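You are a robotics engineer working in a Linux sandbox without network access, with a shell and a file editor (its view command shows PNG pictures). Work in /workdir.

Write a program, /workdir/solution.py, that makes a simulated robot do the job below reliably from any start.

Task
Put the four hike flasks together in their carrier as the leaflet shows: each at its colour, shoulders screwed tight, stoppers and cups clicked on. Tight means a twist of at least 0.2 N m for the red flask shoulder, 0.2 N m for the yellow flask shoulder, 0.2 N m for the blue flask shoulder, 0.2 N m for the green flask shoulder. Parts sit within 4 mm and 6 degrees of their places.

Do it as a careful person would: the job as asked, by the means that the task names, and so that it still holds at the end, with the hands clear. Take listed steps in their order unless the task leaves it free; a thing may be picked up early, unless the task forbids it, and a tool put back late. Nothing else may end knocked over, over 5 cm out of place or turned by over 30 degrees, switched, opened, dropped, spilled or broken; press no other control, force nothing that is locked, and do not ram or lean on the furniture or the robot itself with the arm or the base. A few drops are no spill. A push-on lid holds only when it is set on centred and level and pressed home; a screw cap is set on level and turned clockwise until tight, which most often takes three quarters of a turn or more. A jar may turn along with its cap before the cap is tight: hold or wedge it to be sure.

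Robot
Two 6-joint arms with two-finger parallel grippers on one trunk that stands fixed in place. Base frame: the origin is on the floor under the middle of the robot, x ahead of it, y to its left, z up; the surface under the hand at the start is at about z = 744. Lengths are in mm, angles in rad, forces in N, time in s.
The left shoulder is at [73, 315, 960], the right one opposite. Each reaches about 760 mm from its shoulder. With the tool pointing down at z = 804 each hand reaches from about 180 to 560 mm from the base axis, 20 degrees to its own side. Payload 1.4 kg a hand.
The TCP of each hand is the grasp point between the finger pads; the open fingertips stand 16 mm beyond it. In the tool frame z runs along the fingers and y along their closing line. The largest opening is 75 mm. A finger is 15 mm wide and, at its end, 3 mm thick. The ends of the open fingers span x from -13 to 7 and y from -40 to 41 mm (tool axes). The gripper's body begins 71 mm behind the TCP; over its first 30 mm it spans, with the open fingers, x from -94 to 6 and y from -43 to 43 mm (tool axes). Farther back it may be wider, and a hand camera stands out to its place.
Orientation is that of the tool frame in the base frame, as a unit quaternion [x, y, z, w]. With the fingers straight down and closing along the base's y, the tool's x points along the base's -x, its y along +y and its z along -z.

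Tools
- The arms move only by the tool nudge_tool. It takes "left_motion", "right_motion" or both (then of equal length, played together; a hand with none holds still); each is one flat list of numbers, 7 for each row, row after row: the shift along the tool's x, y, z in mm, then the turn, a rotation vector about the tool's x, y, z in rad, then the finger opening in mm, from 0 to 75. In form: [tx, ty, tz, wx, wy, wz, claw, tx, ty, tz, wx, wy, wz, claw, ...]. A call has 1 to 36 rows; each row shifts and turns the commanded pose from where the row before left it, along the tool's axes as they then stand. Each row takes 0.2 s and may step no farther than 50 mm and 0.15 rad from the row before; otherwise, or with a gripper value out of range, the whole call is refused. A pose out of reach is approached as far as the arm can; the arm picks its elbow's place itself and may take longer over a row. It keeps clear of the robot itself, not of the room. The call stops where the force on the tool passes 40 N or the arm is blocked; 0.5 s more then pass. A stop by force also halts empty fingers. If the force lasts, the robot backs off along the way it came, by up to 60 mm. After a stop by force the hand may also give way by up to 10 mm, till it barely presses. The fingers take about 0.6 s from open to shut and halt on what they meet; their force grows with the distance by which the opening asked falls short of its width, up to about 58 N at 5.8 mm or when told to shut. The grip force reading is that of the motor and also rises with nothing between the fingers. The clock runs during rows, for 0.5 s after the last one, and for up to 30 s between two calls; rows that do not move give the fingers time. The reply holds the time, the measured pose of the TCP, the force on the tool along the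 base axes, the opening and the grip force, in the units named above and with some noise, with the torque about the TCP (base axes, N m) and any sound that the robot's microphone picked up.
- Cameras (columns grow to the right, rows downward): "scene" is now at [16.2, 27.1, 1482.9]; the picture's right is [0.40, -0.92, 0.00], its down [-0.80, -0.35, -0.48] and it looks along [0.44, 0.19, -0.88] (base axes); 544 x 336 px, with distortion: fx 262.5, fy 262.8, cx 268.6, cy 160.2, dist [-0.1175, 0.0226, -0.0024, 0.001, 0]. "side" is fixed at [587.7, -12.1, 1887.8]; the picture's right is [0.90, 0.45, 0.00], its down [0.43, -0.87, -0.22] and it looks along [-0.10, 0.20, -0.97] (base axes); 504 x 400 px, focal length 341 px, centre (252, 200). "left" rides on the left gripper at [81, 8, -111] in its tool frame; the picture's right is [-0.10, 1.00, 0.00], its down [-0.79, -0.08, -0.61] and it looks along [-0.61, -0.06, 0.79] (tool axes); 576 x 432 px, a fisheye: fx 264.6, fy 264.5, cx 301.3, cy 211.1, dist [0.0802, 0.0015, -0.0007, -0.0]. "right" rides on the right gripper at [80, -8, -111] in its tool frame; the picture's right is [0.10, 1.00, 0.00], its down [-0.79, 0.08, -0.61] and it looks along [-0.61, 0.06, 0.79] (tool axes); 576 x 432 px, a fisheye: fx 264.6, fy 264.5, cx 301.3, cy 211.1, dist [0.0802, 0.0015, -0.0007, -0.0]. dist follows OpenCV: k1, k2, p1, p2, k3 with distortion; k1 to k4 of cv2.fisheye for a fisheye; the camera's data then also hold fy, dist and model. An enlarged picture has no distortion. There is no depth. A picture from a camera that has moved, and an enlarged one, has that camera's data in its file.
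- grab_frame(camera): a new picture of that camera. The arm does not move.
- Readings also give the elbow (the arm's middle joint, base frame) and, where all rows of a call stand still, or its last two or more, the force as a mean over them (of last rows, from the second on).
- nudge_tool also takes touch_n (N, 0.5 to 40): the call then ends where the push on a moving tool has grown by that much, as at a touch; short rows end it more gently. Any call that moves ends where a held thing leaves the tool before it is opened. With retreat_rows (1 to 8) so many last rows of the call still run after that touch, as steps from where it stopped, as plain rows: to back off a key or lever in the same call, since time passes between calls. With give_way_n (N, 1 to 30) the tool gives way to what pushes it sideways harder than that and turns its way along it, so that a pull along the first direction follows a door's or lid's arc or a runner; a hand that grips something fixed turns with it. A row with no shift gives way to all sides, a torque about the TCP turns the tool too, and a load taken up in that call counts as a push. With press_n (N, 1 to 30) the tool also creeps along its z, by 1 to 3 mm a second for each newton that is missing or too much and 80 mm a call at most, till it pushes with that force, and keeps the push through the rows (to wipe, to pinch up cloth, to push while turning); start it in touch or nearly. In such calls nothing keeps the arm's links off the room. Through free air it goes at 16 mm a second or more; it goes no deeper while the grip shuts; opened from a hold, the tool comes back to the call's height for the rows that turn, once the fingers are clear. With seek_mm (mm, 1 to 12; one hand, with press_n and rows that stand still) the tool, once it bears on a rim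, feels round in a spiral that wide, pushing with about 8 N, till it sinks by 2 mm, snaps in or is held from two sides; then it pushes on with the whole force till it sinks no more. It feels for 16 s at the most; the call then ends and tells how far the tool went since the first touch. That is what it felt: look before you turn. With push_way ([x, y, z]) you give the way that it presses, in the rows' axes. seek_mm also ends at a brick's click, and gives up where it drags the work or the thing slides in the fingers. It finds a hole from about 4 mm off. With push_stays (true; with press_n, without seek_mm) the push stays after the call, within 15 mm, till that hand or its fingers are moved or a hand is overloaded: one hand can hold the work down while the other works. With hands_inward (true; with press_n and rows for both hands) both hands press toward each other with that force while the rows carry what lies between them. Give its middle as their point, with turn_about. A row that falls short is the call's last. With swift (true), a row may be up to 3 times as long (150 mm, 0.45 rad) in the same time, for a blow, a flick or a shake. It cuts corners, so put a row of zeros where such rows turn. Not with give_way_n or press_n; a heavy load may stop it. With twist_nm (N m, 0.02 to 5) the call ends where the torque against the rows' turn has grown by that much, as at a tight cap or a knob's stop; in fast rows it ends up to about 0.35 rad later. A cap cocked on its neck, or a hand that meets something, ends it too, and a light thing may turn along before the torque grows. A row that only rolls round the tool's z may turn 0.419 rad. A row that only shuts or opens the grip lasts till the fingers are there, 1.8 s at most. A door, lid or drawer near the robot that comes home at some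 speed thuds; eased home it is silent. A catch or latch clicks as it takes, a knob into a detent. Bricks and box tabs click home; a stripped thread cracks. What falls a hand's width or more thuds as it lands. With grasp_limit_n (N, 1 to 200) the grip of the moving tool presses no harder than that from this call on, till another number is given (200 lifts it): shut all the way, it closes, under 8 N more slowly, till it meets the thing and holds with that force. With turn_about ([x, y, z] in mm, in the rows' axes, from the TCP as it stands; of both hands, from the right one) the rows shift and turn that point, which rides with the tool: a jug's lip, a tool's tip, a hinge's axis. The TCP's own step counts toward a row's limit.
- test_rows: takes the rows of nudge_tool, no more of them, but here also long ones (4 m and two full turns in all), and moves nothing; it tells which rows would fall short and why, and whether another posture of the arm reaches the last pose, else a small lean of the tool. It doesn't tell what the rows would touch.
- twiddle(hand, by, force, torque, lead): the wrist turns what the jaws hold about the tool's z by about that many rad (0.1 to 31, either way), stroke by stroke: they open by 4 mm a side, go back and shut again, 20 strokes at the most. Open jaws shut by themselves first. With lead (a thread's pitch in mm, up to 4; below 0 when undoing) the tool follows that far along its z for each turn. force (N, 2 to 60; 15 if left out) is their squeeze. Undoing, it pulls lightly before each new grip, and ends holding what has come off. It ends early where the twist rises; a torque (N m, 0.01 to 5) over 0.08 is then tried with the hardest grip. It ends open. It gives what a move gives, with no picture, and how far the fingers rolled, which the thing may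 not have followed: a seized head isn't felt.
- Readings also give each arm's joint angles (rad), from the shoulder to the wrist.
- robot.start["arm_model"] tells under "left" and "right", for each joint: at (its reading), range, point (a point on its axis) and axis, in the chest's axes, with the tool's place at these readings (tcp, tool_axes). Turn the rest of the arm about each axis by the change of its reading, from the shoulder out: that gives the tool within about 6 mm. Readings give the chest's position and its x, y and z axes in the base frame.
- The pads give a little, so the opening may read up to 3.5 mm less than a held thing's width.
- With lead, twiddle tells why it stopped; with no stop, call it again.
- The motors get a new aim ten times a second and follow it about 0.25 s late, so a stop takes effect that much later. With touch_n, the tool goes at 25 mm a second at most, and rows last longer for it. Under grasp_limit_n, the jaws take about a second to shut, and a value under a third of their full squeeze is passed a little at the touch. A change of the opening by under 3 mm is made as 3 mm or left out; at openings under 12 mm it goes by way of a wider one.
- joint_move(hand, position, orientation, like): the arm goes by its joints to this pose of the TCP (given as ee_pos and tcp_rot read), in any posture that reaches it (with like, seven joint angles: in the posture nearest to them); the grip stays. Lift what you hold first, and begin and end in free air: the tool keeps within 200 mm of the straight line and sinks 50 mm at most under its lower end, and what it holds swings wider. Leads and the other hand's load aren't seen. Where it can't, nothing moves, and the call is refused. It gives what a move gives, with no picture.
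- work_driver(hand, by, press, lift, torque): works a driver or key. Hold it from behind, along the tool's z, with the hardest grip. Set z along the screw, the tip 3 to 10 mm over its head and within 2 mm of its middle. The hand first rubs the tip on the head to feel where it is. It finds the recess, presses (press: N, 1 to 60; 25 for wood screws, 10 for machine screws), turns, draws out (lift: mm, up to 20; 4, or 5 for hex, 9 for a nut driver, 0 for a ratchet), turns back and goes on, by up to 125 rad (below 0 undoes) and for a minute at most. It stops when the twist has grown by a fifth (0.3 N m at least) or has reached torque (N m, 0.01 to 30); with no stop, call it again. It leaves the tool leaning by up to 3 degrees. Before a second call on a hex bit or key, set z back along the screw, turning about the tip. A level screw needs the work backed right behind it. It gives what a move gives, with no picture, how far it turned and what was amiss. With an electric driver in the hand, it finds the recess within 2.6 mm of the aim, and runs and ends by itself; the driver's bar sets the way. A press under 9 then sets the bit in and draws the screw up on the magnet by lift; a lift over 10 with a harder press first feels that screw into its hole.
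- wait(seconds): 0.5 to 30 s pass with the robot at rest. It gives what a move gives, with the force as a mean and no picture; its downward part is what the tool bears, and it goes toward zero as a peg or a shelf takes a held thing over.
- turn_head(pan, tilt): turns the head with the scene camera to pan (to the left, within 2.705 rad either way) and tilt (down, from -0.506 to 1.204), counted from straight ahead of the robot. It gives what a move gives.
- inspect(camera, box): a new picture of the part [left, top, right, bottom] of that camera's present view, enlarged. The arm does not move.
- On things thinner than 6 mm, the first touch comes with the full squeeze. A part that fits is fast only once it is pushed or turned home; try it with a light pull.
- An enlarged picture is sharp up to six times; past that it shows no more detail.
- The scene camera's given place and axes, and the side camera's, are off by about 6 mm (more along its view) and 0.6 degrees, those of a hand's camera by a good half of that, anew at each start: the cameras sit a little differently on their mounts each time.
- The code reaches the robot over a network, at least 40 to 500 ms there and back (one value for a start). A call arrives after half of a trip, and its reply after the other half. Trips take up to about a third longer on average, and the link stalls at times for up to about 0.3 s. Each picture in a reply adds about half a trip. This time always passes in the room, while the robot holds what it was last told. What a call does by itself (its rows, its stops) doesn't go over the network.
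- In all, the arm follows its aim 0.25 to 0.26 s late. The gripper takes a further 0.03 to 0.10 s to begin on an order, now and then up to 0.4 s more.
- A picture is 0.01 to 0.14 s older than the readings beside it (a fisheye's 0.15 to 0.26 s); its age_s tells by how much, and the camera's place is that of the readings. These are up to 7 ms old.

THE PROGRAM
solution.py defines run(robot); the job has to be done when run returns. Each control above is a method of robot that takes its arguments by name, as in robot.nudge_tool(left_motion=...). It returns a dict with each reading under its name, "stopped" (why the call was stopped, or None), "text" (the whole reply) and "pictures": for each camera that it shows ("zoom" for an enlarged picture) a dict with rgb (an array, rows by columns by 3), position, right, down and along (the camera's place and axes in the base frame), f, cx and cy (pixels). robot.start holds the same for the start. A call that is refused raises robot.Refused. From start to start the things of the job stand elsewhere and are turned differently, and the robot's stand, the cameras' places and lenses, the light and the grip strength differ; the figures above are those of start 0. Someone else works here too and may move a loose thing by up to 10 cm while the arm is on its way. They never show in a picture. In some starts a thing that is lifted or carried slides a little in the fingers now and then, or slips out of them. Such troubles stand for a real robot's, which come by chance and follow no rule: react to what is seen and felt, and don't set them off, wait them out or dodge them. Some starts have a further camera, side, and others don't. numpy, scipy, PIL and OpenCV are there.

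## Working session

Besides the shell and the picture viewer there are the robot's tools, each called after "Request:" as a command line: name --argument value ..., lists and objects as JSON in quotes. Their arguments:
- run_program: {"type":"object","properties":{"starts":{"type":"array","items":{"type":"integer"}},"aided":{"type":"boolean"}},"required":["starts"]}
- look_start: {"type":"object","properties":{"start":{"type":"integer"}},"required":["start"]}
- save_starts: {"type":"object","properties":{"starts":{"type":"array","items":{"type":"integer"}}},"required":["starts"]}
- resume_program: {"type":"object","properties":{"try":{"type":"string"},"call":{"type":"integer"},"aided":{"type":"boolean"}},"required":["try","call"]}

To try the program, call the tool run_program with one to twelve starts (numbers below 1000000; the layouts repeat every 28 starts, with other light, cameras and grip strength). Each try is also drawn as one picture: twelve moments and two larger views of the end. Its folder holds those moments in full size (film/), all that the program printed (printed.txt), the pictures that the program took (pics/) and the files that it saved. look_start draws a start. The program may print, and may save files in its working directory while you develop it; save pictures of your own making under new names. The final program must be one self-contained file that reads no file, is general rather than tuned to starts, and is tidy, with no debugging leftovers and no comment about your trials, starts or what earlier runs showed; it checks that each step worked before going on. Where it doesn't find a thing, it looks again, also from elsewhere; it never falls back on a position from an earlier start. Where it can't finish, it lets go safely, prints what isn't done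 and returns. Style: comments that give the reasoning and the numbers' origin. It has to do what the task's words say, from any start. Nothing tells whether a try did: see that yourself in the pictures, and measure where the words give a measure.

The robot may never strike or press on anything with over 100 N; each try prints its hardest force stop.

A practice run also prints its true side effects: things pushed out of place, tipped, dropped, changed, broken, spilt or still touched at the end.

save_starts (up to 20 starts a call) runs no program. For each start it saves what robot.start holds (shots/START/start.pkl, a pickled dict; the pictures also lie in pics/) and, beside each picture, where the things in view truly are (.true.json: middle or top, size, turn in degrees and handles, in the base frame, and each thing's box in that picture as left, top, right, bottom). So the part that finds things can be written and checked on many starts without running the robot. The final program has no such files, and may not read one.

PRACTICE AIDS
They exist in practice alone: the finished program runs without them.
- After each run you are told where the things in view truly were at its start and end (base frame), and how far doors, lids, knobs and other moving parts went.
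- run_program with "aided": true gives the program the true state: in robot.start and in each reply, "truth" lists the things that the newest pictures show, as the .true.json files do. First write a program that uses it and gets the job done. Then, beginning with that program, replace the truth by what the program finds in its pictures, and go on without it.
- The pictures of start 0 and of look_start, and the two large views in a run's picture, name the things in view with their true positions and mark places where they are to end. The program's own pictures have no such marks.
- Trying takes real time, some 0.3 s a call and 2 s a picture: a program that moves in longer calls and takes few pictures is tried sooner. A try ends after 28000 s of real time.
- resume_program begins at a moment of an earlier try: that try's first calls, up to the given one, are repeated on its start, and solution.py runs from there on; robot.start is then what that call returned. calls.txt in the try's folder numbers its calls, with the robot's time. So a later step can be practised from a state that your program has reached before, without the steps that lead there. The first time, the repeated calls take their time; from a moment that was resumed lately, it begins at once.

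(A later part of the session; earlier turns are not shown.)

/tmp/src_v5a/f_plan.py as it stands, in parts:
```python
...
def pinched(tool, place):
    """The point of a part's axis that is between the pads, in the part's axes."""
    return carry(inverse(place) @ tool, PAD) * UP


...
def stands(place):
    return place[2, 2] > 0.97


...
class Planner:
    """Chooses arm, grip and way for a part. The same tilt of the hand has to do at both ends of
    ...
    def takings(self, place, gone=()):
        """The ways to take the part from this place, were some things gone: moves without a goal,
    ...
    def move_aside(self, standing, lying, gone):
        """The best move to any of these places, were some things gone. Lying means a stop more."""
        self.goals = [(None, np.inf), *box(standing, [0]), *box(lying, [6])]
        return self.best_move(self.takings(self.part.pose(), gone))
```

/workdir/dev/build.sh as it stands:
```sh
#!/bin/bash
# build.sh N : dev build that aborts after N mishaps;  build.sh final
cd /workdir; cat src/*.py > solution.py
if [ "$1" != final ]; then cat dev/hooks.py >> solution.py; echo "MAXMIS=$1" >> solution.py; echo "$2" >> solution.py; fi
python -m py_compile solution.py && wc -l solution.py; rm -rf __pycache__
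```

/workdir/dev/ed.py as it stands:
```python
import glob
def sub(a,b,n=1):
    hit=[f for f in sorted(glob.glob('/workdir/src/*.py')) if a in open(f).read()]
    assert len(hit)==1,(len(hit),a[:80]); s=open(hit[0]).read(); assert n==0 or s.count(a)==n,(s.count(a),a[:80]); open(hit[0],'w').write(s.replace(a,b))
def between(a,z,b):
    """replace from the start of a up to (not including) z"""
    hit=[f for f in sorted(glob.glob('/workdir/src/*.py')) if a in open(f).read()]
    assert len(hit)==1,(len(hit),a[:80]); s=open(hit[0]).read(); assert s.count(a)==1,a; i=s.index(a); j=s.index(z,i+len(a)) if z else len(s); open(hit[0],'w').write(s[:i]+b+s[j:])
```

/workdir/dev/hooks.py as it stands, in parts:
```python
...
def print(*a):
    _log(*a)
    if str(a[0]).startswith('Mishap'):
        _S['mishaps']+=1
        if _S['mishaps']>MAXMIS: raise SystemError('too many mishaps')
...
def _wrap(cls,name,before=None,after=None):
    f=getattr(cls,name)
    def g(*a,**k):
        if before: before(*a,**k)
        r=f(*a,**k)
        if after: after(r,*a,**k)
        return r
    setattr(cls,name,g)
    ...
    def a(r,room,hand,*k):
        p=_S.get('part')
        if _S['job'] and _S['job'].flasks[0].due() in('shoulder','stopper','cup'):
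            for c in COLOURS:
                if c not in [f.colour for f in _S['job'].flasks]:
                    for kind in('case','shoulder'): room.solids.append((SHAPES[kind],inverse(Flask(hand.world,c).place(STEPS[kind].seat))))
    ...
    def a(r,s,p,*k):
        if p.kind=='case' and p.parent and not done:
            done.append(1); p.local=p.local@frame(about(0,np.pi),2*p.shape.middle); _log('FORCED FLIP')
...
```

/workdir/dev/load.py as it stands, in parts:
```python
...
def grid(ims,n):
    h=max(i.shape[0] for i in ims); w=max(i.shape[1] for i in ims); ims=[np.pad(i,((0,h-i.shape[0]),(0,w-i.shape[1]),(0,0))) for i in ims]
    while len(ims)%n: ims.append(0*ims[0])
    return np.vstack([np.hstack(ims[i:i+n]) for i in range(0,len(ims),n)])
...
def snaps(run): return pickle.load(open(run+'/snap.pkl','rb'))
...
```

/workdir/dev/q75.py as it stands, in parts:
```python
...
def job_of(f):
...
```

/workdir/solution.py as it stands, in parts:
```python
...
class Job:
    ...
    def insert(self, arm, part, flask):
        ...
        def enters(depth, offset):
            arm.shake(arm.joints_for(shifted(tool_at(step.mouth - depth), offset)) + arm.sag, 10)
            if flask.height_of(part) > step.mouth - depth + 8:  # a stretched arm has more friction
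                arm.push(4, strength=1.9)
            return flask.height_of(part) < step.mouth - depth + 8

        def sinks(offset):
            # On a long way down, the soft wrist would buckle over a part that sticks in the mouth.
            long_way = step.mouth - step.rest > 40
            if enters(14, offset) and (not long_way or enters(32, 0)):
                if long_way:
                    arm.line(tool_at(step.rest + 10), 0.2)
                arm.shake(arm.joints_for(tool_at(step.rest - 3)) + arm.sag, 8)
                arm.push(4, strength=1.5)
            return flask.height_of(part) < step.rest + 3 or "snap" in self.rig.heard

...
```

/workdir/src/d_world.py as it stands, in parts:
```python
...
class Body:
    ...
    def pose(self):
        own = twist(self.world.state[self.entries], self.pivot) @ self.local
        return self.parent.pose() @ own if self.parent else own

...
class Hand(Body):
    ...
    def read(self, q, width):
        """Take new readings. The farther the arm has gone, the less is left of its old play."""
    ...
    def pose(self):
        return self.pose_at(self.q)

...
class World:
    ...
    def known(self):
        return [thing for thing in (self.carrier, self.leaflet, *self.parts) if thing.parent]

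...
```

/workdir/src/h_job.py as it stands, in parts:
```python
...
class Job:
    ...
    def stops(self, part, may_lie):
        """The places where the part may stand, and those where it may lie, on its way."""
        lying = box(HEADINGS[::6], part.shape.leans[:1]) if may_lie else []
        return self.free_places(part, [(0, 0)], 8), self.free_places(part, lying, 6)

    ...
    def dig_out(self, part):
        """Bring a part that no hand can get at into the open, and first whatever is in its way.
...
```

Request:
run_program --starts '[3,4,8,1]' --aided true

```text
start 3: the program ran to its end; ended at 1032 s after 452 calls; force stops 0; side effects: none; picture: runs/071_start3/film.png
truly, at the start (base frame, mm): flask carrier middle [477.0, 232.0, 760.0], turned -96.0 degrees; red flask case middle [462.0, 704.0, 802.0], turned -84.0 degrees; flask liner middle [596.0, 123.0, 813.0], turned -50.0 degrees; yellow flask case middle [606.0, 231.0, 802.0], turned -140.0 degrees; flask liner middle [517.0, -139.0, 813.0], turned -43.0 degrees; blue flask case middle [449.0, 574.0, 802.0], turned 100.0 degrees; flask liner middle [445.0, -41.0, 813.0], turned 139.0 degrees; green flask case middle [511.0, 452.0, 802.0], turned -122.0 degrees; flask liner middle [468.0, -243.0, 813.0], turned -54.0 degrees; red flask shoulder middle [354.0, 490.0, 760.0], turned -99.0 degrees; flask stopper middle [389.0, 333.0, 755.0], turned -89.0 degrees; red flask cup middle [295.0, -231.0, 763.0], turned 0.0 degrees; yellow flask shoulder middle [315.0, 302.0, 760.0], turned -166.0 degrees; flask stopper middle [307.0, 223.0, 755.0], turned -75.0 degrees; yellow flask cup middle [358.0, -88.0, 763.0], turned -93.0 degrees; blue flask shoulder middle [352.0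, 588.0, 760.0], turned 4.0 degrees
truly, at the end (base frame, mm): flask carrier middle [477.0, 232.0, 760.0], turned -96.0 degrees; red flask case middle [499.0, 350.0, 809.0], turned -107.0 degrees; flask liner middle [499.0, 351.0, 825.0], turned 9.0 degrees; yellow flask case middle [491.0, 270.0, 809.0], turned -73.0 degrees; flask liner middle [482.0, 191.0, 825.0], turned -151.0 degrees; blue flask case middle [481.0, 191.0, 809.0], turned 50.0 degrees; flask liner middle [476.0, 111.0, 825.0], turned 124.0 degrees; green flask case middle [475.0, 111.0, 809.0], turned 121.0 degrees; flask liner middle [492.0, 270.0, 825.0], turned 6.0 degrees; red flask shoulder middle [354.0, 490.0, 760.0], turned -99.0 degrees; flask stopper middle [389.0, 333.0, 755.0], turned -89.0 degrees; red flask cup middle [295.0, -231.0, 763.0], turned 0.0 degrees; yellow flask shoulder middle [315.0, 302.0, 760.0], turned -166.0 degrees; flask stopper middle [307.0, 223.0, 755.0], turned -75.0 degrees; yellow flask cup middle [358.0, -88.0, 763.0], turned -93.0 degrees; blue flask shoulder middle [352.0, 588.0, 760.0], turned 4.0 degrees
enough
[2, 2, 2, 2] mishaps 1 real 1047 cpu 107 MB 982 1 1 2

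start 4: the program ran to its end; ended at 1149 s after 483 calls; force stops 0; side effects: none; picture: runs/071_start4/film.png
truly, at the start (base frame, mm): flask carrier middle [538.0, 193.0, 765.0], turned -95.0 degrees; red flask case middle [391.0, 705.0, 807.0], turned 124.0 degrees; flask liner middle [633.0, 28.0, 818.0], turned 144.0 degrees; yellow flask case middle [656.0, 300.0, 807.0], turned 67.0 degrees; flask liner middle [493.0, -166.0, 818.0], turned 94.0 degrees; blue flask case middle [628.0, 645.0, 807.0], turned -108.0 degrees; flask liner middle [636.0, 120.0, 818.0], turned 32.0 degrees; green flask case middle [563.0, 456.0, 807.0], turned -93.0 degrees; flask liner middle [395.0, -84.0, 818.0], turned 83.0 degrees; red flask shoulder middle [365.0, 477.0, 765.0], turned -72.0 degrees; flask stopper middle [440.0, 288.0, 760.0], turned -71.0 degrees; red flask cup middle [321.0, -175.0, 768.0], turned -92.0 degrees; yellow flask shoulder middle [337.0, 241.0, 765.0], turned -77.0 degrees; flask stopper middle [449.0, 221.0, 760.0], turned 24.0 degrees; yellow flask cup middle [301.0, -82.0, 768.0], turned -65.0 degrees; blue flask shoulder middle [517.0, 599.0, 765.0], turned -112.0 degrees
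truly, at the end (base frame, mm): flask carrier middle [538.0, 193.0, 765.0], turned -95.0 degrees; red flask case middle [559.0, 311.0, 814.0], turned 73.0 degrees; flask liner middle [550.0, 232.0, 830.0], turned 128.0 degrees; yellow flask case middle [551.0, 232.0, 814.0], turned 94.0 degrees; flask liner middle [558.0, 311.0, 830.0], turned -5.0 degrees; blue flask case middle [544.0, 153.0, 814.0], turned -145.0 degrees; flask liner middle [543.0, 153.0, 830.0], turned 8.0 degrees; green flask case middle [537.0, 74.0, 814.0], turned -125.0 degrees; flask liner middle [537.0, 74.0, 830.0], turned 90.0 degrees; red flask shoulder middle [365.0, 477.0, 765.0], turned -72.0 degrees; flask stopper middle [440.0, 288.0, 760.0], turned -71.0 degrees; red flask cup middle [321.0, -175.0, 768.0], turned -92.0 degrees; yellow flask shoulder middle [337.0, 241.0, 765.0], turned -77.0 degrees; flask stopper middle [449.0, 221.0, 760.0], turned 24.0 degrees; yellow flask cup middle [301.0, -82.0, 768.0], turned -65.0 degrees; blue flask shoulder middle [517.0, 599.0, 765.0], turned -112.0 degrees
enough
[2, 2, 2, 2] mishaps 1 real 1170 cpu 142 MB 921 1 1 2

start 8: the program ran to its end; ended at 1220 s after 478 calls; force stops 0; side effects: none; picture: runs/071_start8/film.png
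truly, at the start (base frame, mm): flask carrier middle [501.0, 144.0, 766.0], turned -94.0 degrees; red flask case middle [562.0, 397.0, 809.0], turned -58.0 degrees; flask liner middle [625.0, -232.0, 819.0], turned 104.0 degrees; yellow flask case middle [518.0, 546.0, 809.0], turned -94.0 degrees; flask liner middle [546.0, -152.0, 819.0], turned -131.0 degrees; blue flask case middle [678.0, 410.0, 809.0], turned -76.0 degrees; flask liner middle [614.0, 17.0, 819.0], turned 12.0 degrees; green flask case middle [622.0, 238.0, 809.0], turned 134.0 degrees; flask liner middle [510.0, -293.0, 819.0], turned 37.0 degrees; red flask shoulder middle [339.0, 423.0, 766.0], turned 148.0 degrees; flask stopper middle [411.0, 280.0, 761.0], turned -109.0 degrees; red flask cup middle [369.0, -252.0, 770.0], turned -55.0 degrees; yellow flask shoulder middle [298.0, 198.0, 766.0], turned -112.0 degrees; flask stopper middle [397.0, 214.0, 761.0], turned -81.0 degrees; yellow flask cup middle [436.0, -123.0, 770.0], turned 75.0 degrees; blue flask shoulder middle [359.0, 618.0, 766.0], turned -50.0 degrees
truly, at the end (base frame, mm): flask carrier middle [501.0, 144.0, 766.0], turned -94.0 degrees; red flask case middle [519.0, 264.0, 816.0], turned -64.0 degrees; flask liner middle [519.0, 265.0, 831.0], turned 176.0 degrees; yellow flask case middle [515.0, 184.0, 816.0], turned -66.0 degrees; flask liner middle [515.0, 184.0, 831.0], turned 93.0 degrees; blue flask case middle [508.0, 104.0, 816.0], turned -140.0 degrees; flask liner middle [508.0, 104.0, 831.0], turned -4.0 degrees; green flask case middle [502.0, 24.0, 816.0], turned 87.0 degrees; flask liner middle [502.0, 24.0, 831.0], turned 77.0 degrees; red flask shoulder middle [339.0, 423.0, 766.0], turned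 148.0 degrees; flask stopper middle [411.0, 280.0, 761.0], turned -109.0 degrees; red flask cup middle [369.0, -252.0, 770.0], turned -55.0 degrees; yellow flask shoulder middle [298.0, 198.0, 766.0], turned -112.0 degrees; flask stopper middle [397.0, 214.0, 761.0], turned -81.0 degrees; yellow flask cup middle [436.0, -123.0, 770.0], turned 75.0 degrees; blue flask shoulder middle [359.0, 618.0, 766.0], turned -50.0 degrees
enough
[2, 2, 2, 2] mishaps 1 real 1173 cpu 132 MB 951 1 1 2

start 1: the program ran to its end; ended at 1513 s after 584 calls; force stops 0; side effects: none; picture: runs/071_start1/film.png
truly, at the start (base frame, mm): flask carrier middle [565.0, 193.0, 752.0], turned -86.0 degrees; red flask case middle [468.0, 427.0, 794.0], turned -49.0 degrees; flask liner middle [649.0, -17.0, 805.0], turned -17.0 degrees; yellow flask case middle [592.0, 478.0, 794.0], turned -169.0 degrees; flask liner middle [512.0, -311.0, 805.0], turned -67.0 degrees; blue flask case middle [442.0, 631.0, 794.0], turned 83.0 degrees; flask liner middle [679.0, -133.0, 805.0], turned -70.0 degrees; green flask case middle [672.0, 293.0, 794.0], turned 161.0 degrees; flask liner middle [540.0, -53.0, 805.0], turned -32.0 degrees; red flask shoulder middle [319.0, 510.0, 752.0], turned -36.0 degrees; flask stopper middle [559.0, 399.0, 747.0], turned 124.0 degrees; red flask cup middle [552.0, -221.0, 755.0], turned -83.0 degrees; yellow flask shoulder middle [391.0, 196.0, 752.0], turned 16.0 degrees; flask stopper middle [469.0, 248.0, 747.0], turned -86.0 degrees; yellow flask cup middle [433.0, -103.0, 755.0], turned 42.0 degrees; blue flask shoulder middle [426.0, 517.0, 752.0], turned -166.0 degrees
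truly, at the end (base frame, mm): flask carrier middle [565.0, 193.0, 752.0], turned -86.0 degrees; red flask case middle [567.0, 313.0, 801.0], turned -63.0 degrees; flask liner middle [578.0, 154.0, 817.0], turned -33.0 degrees; yellow flask case middle [572.0, 234.0, 801.0], turned 120.0 degrees; flask liner middle [669.0, 102.0, 755.0], turned -158.0 degrees; blue flask case middle [577.0, 153.0, 801.0], turned 26.0 degrees; flask liner middle [573.0, 234.0, 817.0], turned -35.0 degrees; green flask case middle [583.0, 74.0, 801.0], turned 97.0 degrees; flask liner middle [583.0, 75.0, 817.0], turned -24.0 degrees; red flask shoulder middle [319.0, 510.0, 752.0], turned -36.0 degrees; flask stopper middle [559.0, 399.0, 747.0], turned 124.0 degrees; red flask cup middle [552.0, -221.0, 755.0], turned -83.0 degrees; yellow flask shoulder middle [391.0, 196.0, 752.0], turned 16.0 degrees; flask stopper middle [469.0, 248.0, 747.0], turned -86.0 degrees; yellow flask cup middle [433.0, -103.0, 755.0], turned 42.0 degrees; blue flask shoulder middle [426.0, 517.0, 752.0], turned -166.0 degrees
too many mishaps
[1, 2, 2, 2] mishaps 5 real 1378 cpu 149 MB 1001 1 1 2
```

```bash
cd /workdir; for s in 3 4 8 1; do echo == $s; grep -E 'Mishap|MOVE l|DONE l|FREE|FORCED|DIG|in way|TEXT|TRUE MOVE|MOVE .* \[' runs/071_start$s/log.txt | cut -c1-190; done; python - <<'E'
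exec(open('dev/load.py').read())
r='runs/071_start1'; S=snaps(r); N=[s['n'] for s in S if s['side'] and abs(s['hands'][s['side']][0][5])>1.65]
cv2.imwrite('/tmp/a.png',grid([cv2.imread(r+'/v%04d.jpg'%n) for n in N[:6]],3))
E
```

```text
== 3
159/367 MOVE liner -> green left tilt 0.5 cost 1.2 real 375
191/446 DONE liner TRUE rel well [1.  0.  5.2] tilt 0
191/446 MOVE liner -> red left tilt 0.6 cost 1.4 real 468
224/522 DONE liner TRUE rel well [1.  0.  5.2] tilt 0
224/522 MOVE liner -> blue left tilt 0.7 cost 3.0 real 564
240/564   FORCED DROP liner [555.2 190.6 993.8]
241/566   TEXT nudge_tool ['heard: thud']
241/566 Mishap: dropped it.
244/575   TEXT nudge_tool ['left hand out of reach, approached as far as the arm can: row 7 (row 7: joint 4 at its end (1 is at the shoulder); short by 4.0 mm and 0.0 rad)']
301/677   FREE 50 15 liner est[648. 321. 762.] err[-2.7 -1.1 -0.7] tilt 92.1/90 1.11/92 0.92/84 0.07/1
359/788   FREE 28 12 liner est[648. 324. 760.] err[-3.2  2.  -2.6] tilt 89.6/90 2.43/90 0.51/92 -0.11/90
359/788 MOVE liner -> [485.  500.  739.5] left tilt 0.6 cost 10.2 real 805
370/830   TRUE MOVE (4, 'flask liner') [651.0, 322.0, 763.0] -> [655.0, 322.0, 762.0] 90
384/862 DONE liner liner est[486. 501. 812.] err[-3.2 -0.4 -0.7] tilt 0.0/0
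384/862 MOVE liner -> blue left tilt 0.5 cost 1.3 real 865
412/934 DONE liner TRUE rel well [1.  0.  5.2] tilt 0
412/934 MOVE liner -> yellow left tilt 0.9 cost 5.1 real 945
452/1032 DONE liner TRUE rel well [1.  0.  5.2] tilt 0
== 4
170/397 MOVE liner -> green left tilt 0.7 cost 1.9 real 405
202/471 DONE liner TRUE rel well [0.  0.  5.2] tilt 0
202/471 MOVE liner -> blue left tilt 0.7 cost 2.5 real 493
232/543 DONE liner TRUE rel well [-1.   0.   5.2] tilt 0
232/543 MOVE liner -> red left tilt 0.8 cost 3.0 real 584
246/580   FORCED DROP liner [632.6 313.  992. ]
247/582   TEXT nudge_tool ['heard: thud']
247/582 Mishap: dropped it.
250/591   TEXT nudge_tool ["left hand out of reach, approached as far as the arm can: row 8 (row 8: the arm can't take that pose from this posture; short by 8.0 mm and 0.0 rad)"]
307/695   FREE 50 15 liner est[713. 197. 765.] err[-1.4  3.3 -3.2] tilt 91.0/90 1.52/91 1.08/1 0.9/91
362/811   FREE 28 9 liner est[712. 197. 764.] err[-2.3  2.5 -4.5] tilt 90.1/90 2.77/90 0.53/89 -0.12/90
362/811 MOVE liner -> [388.6 317.  765.3] left tilt 0.5 cost 16.7 real 853
385/902   TRUE MOVE (4, 'flask liner') [429.0, 378.0, 768.0] -> [433.0, 375.0, 768.0] 90
387/905 DONE liner liner est[433. 379. 765.] err[-0.2  4.1 -2.6] tilt 90.0/90
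387/905 MOVE liner -> [365.  -40.  742.9] left tilt 0.3 cost 6.1 real 919
411/964 DONE liner liner est[367. -42. 816.] err[-2.2  3.3 -2.3] tilt 0.0/0
411/964 MOVE liner -> red left tilt 0.6 cost 1.4 real 975
441/1039 DONE liner TRUE rel well [-1.   0.   5.2] tilt 0
441/1039 MOVE liner -> yellow left tilt 0.8 cost 3.8 real 1058
466/1105   TRUE MOVE (3, 'yellow flask case') [550.0, 232.0, 814.0] -> [555.0, 231.0, 816.0] 4
469/1112   TRUE MOVE (3, 'yellow flask case') [554.0, 231.0, 816.0] -> [550.0, 232.0, 814.0] 0
483/1148 DONE liner TRUE rel well [-1.   0.   5.2] tilt 0
== 8
161/398 MOVE liner -> green right tilt 0.8 cost 2.6 real 382
192/485 DONE liner TRUE rel well [0.  0.  5.2] tilt 0
192/485 MOVE liner -> blue left tilt 0.7 cost 2.8 real 470
227/584 DONE liner TRUE rel well [0.  0.  5.2] tilt 0
227/584 MOVE liner -> yellow left tilt 0.9 cost 4.5 real 587
241/621   FORCED DROP liner [588.4 185.  993.4]
242/623   TEXT nudge_tool ['heard: thud']
242/623 Mishap: dropped it.
243/629   TRUE MOVE (4, 'flask liner') [658.0, 275.0, 769.0] -> [634.0, 313.0, 769.0] 90
302/747   FREE 50 15 liner est[634. 315. 766.] err[-0.   1.9 -3.4] tilt 89.0/90 1.17/88 1.15/89 0.35/90
359/871   FREE 28 11 liner est[632. 315. 765.] err[-2.   1.5 -4.2] tilt 90.4/90 2.27/90 0.76/89 -0.13/0
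359/871 MOVE liner -> [506.4 347.  766.6] left tilt 0.5 cost 34.8 real 857
381/955   TRUE MOVE (4, 'flask liner') [470.0, 409.0, 770.0] -> [480.0, 415.0, 769.0] 90
383/958 DONE liner liner est[479. 414. 767.] err[-1.4 -0.8 -2.3] tilt 90.0/90
383/958 MOVE liner -> yellow left tilt 0.6 cost 5.5 real 921
416/1052 DONE liner TRUE rel well [0.  0.  5.2] tilt 0
416/1052 MOVE liner -> [335.   35.  743.6] right tilt 0.7 cost 5.2 real 1016
444/1125 DONE liner liner est[340.  41. 816.] err[-4.4  0.2 -2.6] tilt 0.0/0
444/1125 MOVE liner -> red left tilt 0.5 cost 1.4 real 1072
478/1219 DONE liner TRUE rel well [0.  1.  5.2] tilt 0
== 1
188/522 MOVE liner -> green left tilt 0.7 cost 2.6 real 480
225/620 DONE liner TRUE rel well [0.  1.  5.2] tilt 0
225/620 MOVE liner -> blue left tilt 0.8 cost 4.2 real 605
268/746 DONE liner TRUE rel well [1.  1.  5.2] tilt 0
268/746 MOVE liner -> [470.   50.  733.3] right tilt 0.6 cost 5.4 real 740
292/811 DONE liner liner est[471.  53. 806.] err[-1.3  1.2  1. ] tilt 0.0/0
292/811 MOVE liner -> yellow left tilt 0.6 cost 1.7 real 798
308/861   FORCED DROP liner [660.8 231.  983.9]
309/862   TEXT nudge_tool ['heard: thud']
309/862 Mishap: dropped it.
312/872   TEXT nudge_tool ["left hand out of reach, approached as far as the arm can: row 6 (row 6: the arm can't take that pose from this posture; short by 9.0 mm and 0.0 rad)"]
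369/996   FREE 50 15 liner est[792.  65. 764.] err[123.3 -37.5   9.3] tilt 93.9/90 0.86/94 0.78/91 0.03/15
428/1128   FREE 28 13 liner not found
428/1128   FREE 48 15 liner est[667. 102. 754.] err[-2.3  0.4 -1.5] tilt 89.9/90 1.32/90 0.79/92 -0.11/180
482/1266   FREE 28 8 liner est[669. 101. 751.] err[ 0.4 -1.4 -4.1] tilt 90.2/90 1.89/90 0.34/87 0.06/6
482/1266 MOVE liner -> [470.   50.  730.2] right tilt 0.9 cost 5.9 real 1134
510/1346 DONE liner liner est[474.  53. 803.] err[ 0.3  2.2 -1.9] tilt 0.0/0
510/1346 MOVE liner -> yellow left tilt 0.6 cost 1.7 real 1192
549/1468 DONE liner TRUE rel well [1.  0.  5.2] tilt 0
549/1468 DIG liner est[670. 101. 751.] err[ 0.6 -1.1 -4.3] tilt 89.9/90
549/1468   in way
549/1468 Mishap: no hand can get at the liner.
564/1488 DIG liner est[669. 101. 751.] err[ 0.4 -1.4 -4.1] tilt 89.9/90
564/1488   in way
564/1488 Mishap: no hand can get at the liner.
574/1498 DIG liner est[669. 100. 751.] err[ 0.3 -1.6 -4. ] tilt 89.9/90
574/1498   in way
574/1498 Mishap: no hand can get at the liner.
584/1508 DIG liner est[669. 100. 751.] err[ 0.  -1.8 -3.8] tilt 90.0/90
584/1508   in way
584/1508 Mishap: no hand can get at the liner.
```

View /tmp/a.png

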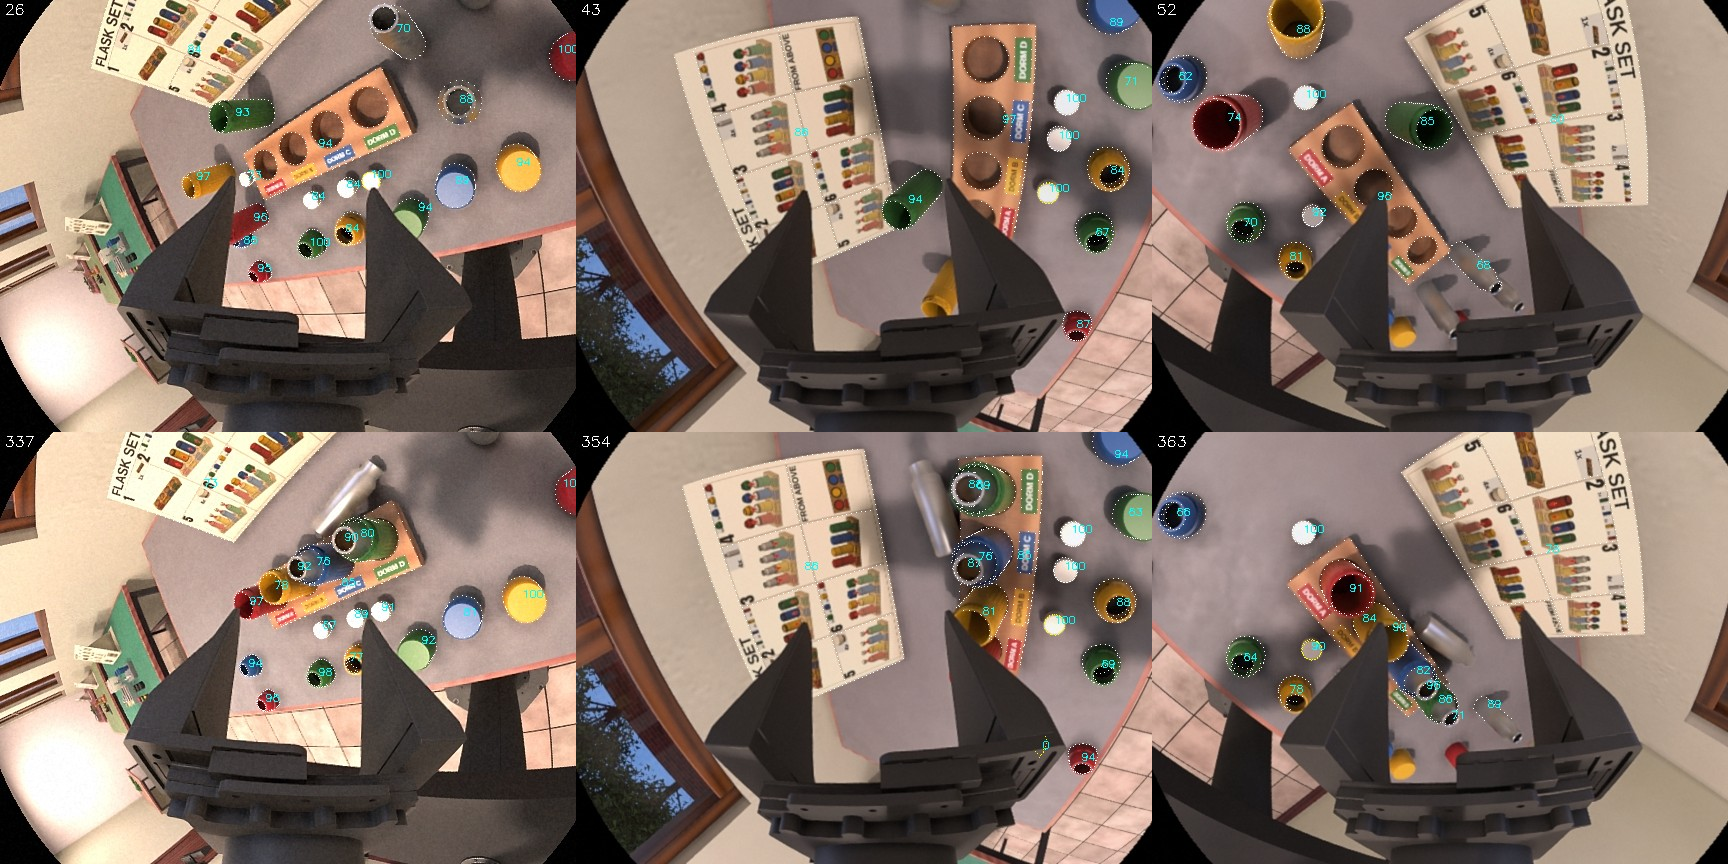

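```bash
cd /workdir; head -20 dev/q75.py; cat > dev/q86.py <<'E'
__name__='x'; exec(open('dev/q75.py').read())
j=job_of('runs/071_start1/state0549.pkl'); W=j.world
part=[p for p in W.parts if p.kind=='liner' and not stands(p.pose())][0]; print(part.pose())
fl=[p for f in j.flasks for p in f.parts]
for gone in ([],fl,fl+[W.carrier],W.known()[2:]):
    T=Planner(j.rig.arms,part,j.flasks[0]).takings(part.pose(),gone)
    print(len(gone),[(round(m.cost,1),m.arm.side,m.tool[2,:3],pinched(m.tool,part.pose())[2].round()) for m in T[:3]])
    print(Planner(j.rig.arms,part,j.flasks[0]).move_aside(*j.stops(part,True),gone).cost)
E
python dev/q86.py
```

```text
exec(open('dev/load.py').read())
def job_of(f):
    d=pickle.load(open(f,'rb')); j=Job.__new__(Job); r=j.rig=Rig.__new__(Rig); w=j.world=r.world=World(); r.arms=[Arm(r,w.hands[s]) for s in('right','left')]
    B=[w.table,w.head,w.carrier,w.leaflet]+w.parts+[b for h in w.hands.values() for b in(h,h.camera,h.gripper)]
    w.state,w.covariance=d['x'],d['P']
    for b,(p,l,v) in zip(B,d['B']): b.parent,b.local,b.pivot=(None if p is None else B[p]),l,v
    j.flasks=[Flask(w,c) for c in COLOURS]
    for p in d['F']:
        if p: j.flasks[COLOURS.index(B[p[0]].colour)].parts=[B[i] for i in p]
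    j.table_edges=d['E']; j.sight=Sight(r); return j
if __name__=='__main__':
  for f in('runs/056_start75/state0140.pkl','runs/056_start47/state0156.pkl'):
    j=job_of(f); w=j.world; fl=j.flasks[0]; part=w.parts[8]; st=STEPS['shoulder']; print(fl.place(113)[:3,3])
    for arm in j.rig.arms:
        print(arm.side,arm.hand.error(),arm.hand.shift())
        for tilt in(.7,.8,.9,1,1.1,1.2):
            g=grip_at(st.grip,tilt); room=Room(arm.hand,75,[part,*fl.parts]); out=[]
            for rise in(73,10):
                c=room.costs(part.shape,fl.place(113),g,rise); out.append({int(round(np.degrees(h))):round(float(x),1) for h,x in zip(HEADINGS,c) if x<99})
            print(tilt,*out)
[[ -0.     0.92   0.39 641.52]
 [ -0.     0.39  -0.92 168.06]
 [ -1.    -0.01   0.   750.57]
 [  0.     0.     0.     1.  ]]
0 []
inf
7 []
inf
8 [(np.float64(2.3), 'left', array([-0.67, -0.01, -0.74]), np.float64(25.0)), (np.float64(2.3), 'left', array([-0.54,  0.17, -0.82]), np.float64(25.0)), (np.float64(2.3), 'left', array([-0.77, -0.01, -0.64]), np.float64(25.0))]
9.252220228285395
20 []
inf
```

```bash
cd /workdir; grep -A32 '^441/1039 MOVE' runs/071_start4/log.txt | cut -c1-150 | tail -24; grep -h 'push 4' runs/071_*/log.txt | awk '{$1="";print}' | sort -k4 | head -60 | cut -c1-80 | awk -F'[][]' '{split($2,a," "); if (a[2]>3) print}'
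```

```text
444/1045   look 3/3 liner est[626.  31. 816.] err[-6.9  3.1 -2.1] tilt 0.0/0
446/1052   settle x2 [ 0.6  0.5 -1.1] [ -0.  -3. -12.   7.  -1.  -2.]
449/1061   settle x2 [-1.   0.4 -1.6] [-1. -1.  2. -6. -1.  1.]
450/1061   look 4/4 liner est[627.  31. 816.] err[-5.7  2.7 -2.1] tilt 0.0/0
453/1072   settle x3 [ 0.8 -0.8  2.2] [ 0. -0. -0. -3. -1.  2.]
454/1073   closed 31.4 pad in part [  0.8  -0.3 139.2] liner est[627.  29. 816.] err[-6.   2.4 -2.1] tilt 0.1/1
458/1081   look 6/6 liner:0.79 liner est[544. 234. 970.] err[-3.4  3.2 -2.5] tilt 2.3/2
459/1081   look 6/6 liner:0.80 liner est[544. 234. 969.] err[-3.   3.  -2.7] tilt 2.4/2
463/1093   settle x3 [0.4 0.2 1.6] [ -0. -11. -11. -15.   2.  -0.]
464/1093   look 6/6 liner:0.79 liner est[549. 234. 959.] err[-2.   3.1 -2.9] tilt 0.1/1
464/1093   lined liner TRUE rel well [  1.   -1.  137.2] tilt 1
466/1105   TRUE MOVE (3, 'yellow flask case') [550.0, 232.0, 814.0] -> [555.0, 231.0, 816.0] 4
467/1108   push 4 [  7.5 100.3] TRUE rel well [  2.    0.  107.2] tilt 2
469/1112   TRUE MOVE (3, 'yellow flask case') [554.0, 231.0, 816.0] -> [550.0, 232.0, 814.0] 0
470/1112   look 6/6 liner:0.81 liner est[547. 235. 962.] err[-1.1  2.9 -2.5] tilt 0.2/1
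471/1116   settle x1 [-0.1  1.  -0.5] [ -1. -10. -16. -12.   4.  -1.]
472/1116   look 6/6 liner:0.81 liner est[551. 234. 957.] err[-1.2  2.1 -3.3] tilt 0.2/1
473/1119   settle x1 [ 0.2 -0.1  1.6] [ -2. -11.  -8. -19.   3.  -1.]
474/1119   look 6/6 liner:0.80 liner est[551. 233. 960.] err[-1.5  1.9 -3.3] tilt 0.1/0
474/1119   lined liner TRUE rel well [  3.   -1.  138.2] tilt 0
479/1143   push 4 [ 0.1 -1.7] TRUE rel well [-1.  -1.   5.2] tilt 1
479/1143   inserted [ 0.1 -1.7] TRUE rel well [-1.  -1.   5.2] tilt 1
483/1148   look 9/10 liner est[548. 235. 824.] err[-2.3  3.5 -5.7] tilt 0.2/0
483/1148 DONE liner TRUE rel well [-1.   0.   5.2] tilt 0
 push 4 [2.8 4.2] TRUE rel well [ 0. -1. 5.2] tilt 1
 push 4 [ 7.5 100.3] TRUE rel well [ 2. 0. 107.2] tilt 2
```

```bash
cd /workdir; for r in runs/06[0-8]*; do echo $r $(tail -1 $r/solution.py | cut -c1-150); done | grep prefilled; python - <<'E'
exec(open('dev/ed.py').read())
sub('''            # On a long way down, the soft wrist would buckle over a part that sticks in the mouth.
''','''            # A liner can wedge till it is in by some 60 % of its width, and on its long way down
            # the soft wrist would then buckle. So it is checked once more beyond that depth.
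''')
sub('enters(32, 0)','enters(36, 0)')
E
dev/build.sh 5 "prefilled(3); drop_behind('stopper',1,60); drop_behind('cup',2,70); MAXREAL=2400"
```

```text
runs/060_start24 prefilled(3); watch_clicks(); upto('stopper'); MAXREAL=9000
2379 solution.py
```

Request:
resume_program --try "058_start24" --call 715 --aided true

```text
start 24: the program ran to its end; ended at 2483 s after 248 calls; force stops 0; side effects: none; picture: runs/072_start24/film.png
truly, at the start (base frame, mm): flask carrier middle [501.0, 29.0, 759.0], turned -94.0 degrees; red flask case middle [611.0, 545.0, 802.0], turned -100.0 degrees; flask liner middle [547.0, -309.0, 812.0], turned -155.0 degrees; yellow flask case middle [603.0, 440.0, 802.0], turned 117.0 degrees; flask liner middle [496.0, -190.0, 812.0], turned 163.0 degrees; blue flask case middle [551.0, 298.0, 802.0], turned 159.0 degrees; flask liner middle [443.0, -395.0, 812.0], turned 128.0 degrees; green flask case middle [620.0, 27.0, 802.0], turned 174.0 degrees; flask liner middle [643.0, -263.0, 812.0], turned 114.0 degrees; red flask shoulder middle [443.0, 341.0, 759.0], turned -55.0 degrees; flask stopper middle [442.0, 244.0, 754.0], turned -84.0 degrees; red flask cup middle [318.0, -377.0, 763.0], turned -23.0 degrees; yellow flask shoulder middle [349.0, 152.0, 759.0], turned -95.0 degrees; flask stopper middle [409.0, 26.0, 754.0], turned -81.0 degrees; yellow flask cup middle [384.0, -189.0, 763.0], turned -106.0 degrees; blue flask shoulder middle [327.0, 425.0, 759.0], turned 18.0 degrees
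truly, at the end (base frame, mm): flask carrier middle [501.0, 29.0, 759.0], turned -94.0 degrees; red flask case middle [519.0, 149.0, 809.0], turned -25.0 degrees; flask liner middle [508.0, -12.0, 824.0], turned 144.0 degrees; yellow flask case middle [514.0, 69.0, 809.0], turned -158.0 degrees; flask liner middle [518.0, 149.0, 824.0], turned -39.0 degrees; blue flask case middle [508.0, -11.0, 809.0], turned 16.0 degrees; flask liner middle [502.0, -90.0, 824.0], turned 79.0 degrees; green flask case middle [502.0, -90.0, 809.0], turned 89.0 degrees; flask liner middle [513.0, 69.0, 824.0], turned -53.0 degrees; red flask shoulder middle [519.0, 149.0, 880.0], turned 83.0 degrees; flask stopper middle [442.0, 244.0, 754.0], turned -84.0 degrees; red flask cup middle [318.0, -377.0, 763.0], turned -23.0 degrees; yellow flask shoulder middle [514.0, 69.0, 880.0], turned 90.0 degrees; flask stopper middle [409.0, 26.0, 754.0], turned -81.0 degrees; yellow flask cup middle [384.0, -189.0, 763.0], turned -106.0 degrees; blue flask shoulder middle [508.0, -11.0, 880.0], turned 174.0 degrees
too long
[3, 3, 3, 4] mishaps 1 real 2403 cpu 87 MB 887 1 1 2
```

```bash
cd /workdir; grep -E 'Mishap|MOVE|DONE|FREE|FORCED|DIG|in way|TEXT' runs/072_start24/log.txt | cut -c1-190; tail -3 runs/072_start24/log.txt
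```

```text
60/2020 MOVE stopper -> green right tilt 0.4 cost 1.3 real 1935
74/2058   FORCED DROP stopper [562.1 -89.2 969.4]
75/2060   TEXT nudge_tool ['heard: thud']
75/2060 Mishap: dropped it.
134/2176   FREE 52 15 stopper not found
134/2176   FREE 52 15 stopper est[605. 157. 755.]  tilt 73.0 8.25/0 2.95/36 1.97/73
188/2304   FREE 48 8 stopper est[607. 158. 754.]  tilt 90.3 3.89/90 0.0/0 -0.4/90
188/2304 MOVE stopper -> green left tilt 0.6 cost 12.4 real 2181
236/2451   TEXT nudge_tool ['heard: snap']
240/2457 DONE stopper 
240/2457 MOVE stopper -> blue right tilt 0.5 cost 1.9 real 2387
240/2457 DONE stopper 
240/2457 MOVE stopper -> blue right tilt 0.5 cost 1.9 real 2387
246/2479   look 10/10 stopper est[392. -93. 753.]  tilt 0.0
```

```bash
cd /workdir; cat >> dev/hooks.py <<'E'
def force_dig(*colours):
    "dev only: act as if these flasks stood in the way of a stopper"
    def a(r,j,e):
        j.in_way_of=lambda p:[f.parts[0] for f in j.flasks if f.colour in colours]
        j.dig_out([p for p in j.world.parts if p.kind=='stopper'][0]); del j.in_way_of
    _wrap(Job,'survey',after=a)
E
dev/build.sh 5 "prefilled(3); force_dig('green','blue'); drop_behind('cup',1,70); MAXREAL=2400"
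```

```text
2385 solution.py
```

Request:
resume_program --try "058_start24" --call 715 --aided true

```text
start 24: the program ran to its end; ended at 2576 s after 336 calls; force stops 0; side effects: flask case green is still touched; flask shoulder green is still touched; picture: runs/073_start24/film.png
truly, at the start (base frame, mm): flask carrier middle [501.0, 29.0, 759.0], turned -94.0 degrees; red flask case middle [611.0, 545.0, 802.0], turned -100.0 degrees; flask liner middle [547.0, -309.0, 812.0], turned -155.0 degrees; yellow flask case middle [603.0, 440.0, 802.0], turned 117.0 degrees; flask liner middle [496.0, -190.0, 812.0], turned 163.0 degrees; blue flask case middle [551.0, 298.0, 802.0], turned 159.0 degrees; flask liner middle [443.0, -395.0, 812.0], turned 128.0 degrees; green flask case middle [620.0, 27.0, 802.0], turned 174.0 degrees; flask liner middle [643.0, -263.0, 812.0], turned 114.0 degrees; red flask shoulder middle [443.0, 341.0, 759.0], turned -55.0 degrees; flask stopper middle [442.0, 244.0, 754.0], turned -84.0 degrees; red flask cup middle [318.0, -377.0, 763.0], turned -23.0 degrees; yellow flask shoulder middle [349.0, 152.0, 759.0], turned -95.0 degrees; flask stopper middle [409.0, 26.0, 754.0], turned -81.0 degrees; yellow flask cup middle [384.0, -189.0, 763.0], turned -106.0 degrees; blue flask shoulder middle [327.0, 425.0, 759.0], turned 18.0 degrees
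truly, at the end (base frame, mm): flask carrier middle [501.0, 29.0, 759.0], turned -94.0 degrees; red flask case middle [519.0, 149.0, 809.0], turned -25.0 degrees; flask liner middle [479.0, -203.0, 817.0], turned 104.0 degrees; yellow flask case middle [514.0, 69.0, 809.0], turned -158.0 degrees; flask liner middle [518.0, 149.0, 824.0], turned -39.0 degrees; blue flask case middle [479.0, -202.0, 802.0], turned -24.0 degrees; flask liner middle [294.0, -173.0, 848.0], turned 155.0 degrees; green flask case middle [292.0, -174.0, 833.0], turned 163.0 degrees; flask liner middle [513.0, 69.0, 824.0], turned -53.0 degrees; red flask shoulder middle [519.0, 149.0, 880.0], turned 83.0 degrees; flask stopper middle [442.0, 244.0, 754.0], turned -84.0 degrees; red flask cup middle [318.0, -377.0, 763.0], turned -23.0 degrees; yellow flask shoulder middle [514.0, 69.0, 880.0], turned 90.0 degrees; flask stopper middle [409.0, 26.0, 754.0], turned -81.0 degrees; yellow flask cup middle [384.0, -189.0, 763.0], turned -106.0 degrees; blue flask shoulder middle [479.0, -202.0, 873.0], turned 134.0 degrees
too many mishaps
[3, 3, 0, 0] mishaps 6 real 695 cpu 67 MB 369 1 1 2
```

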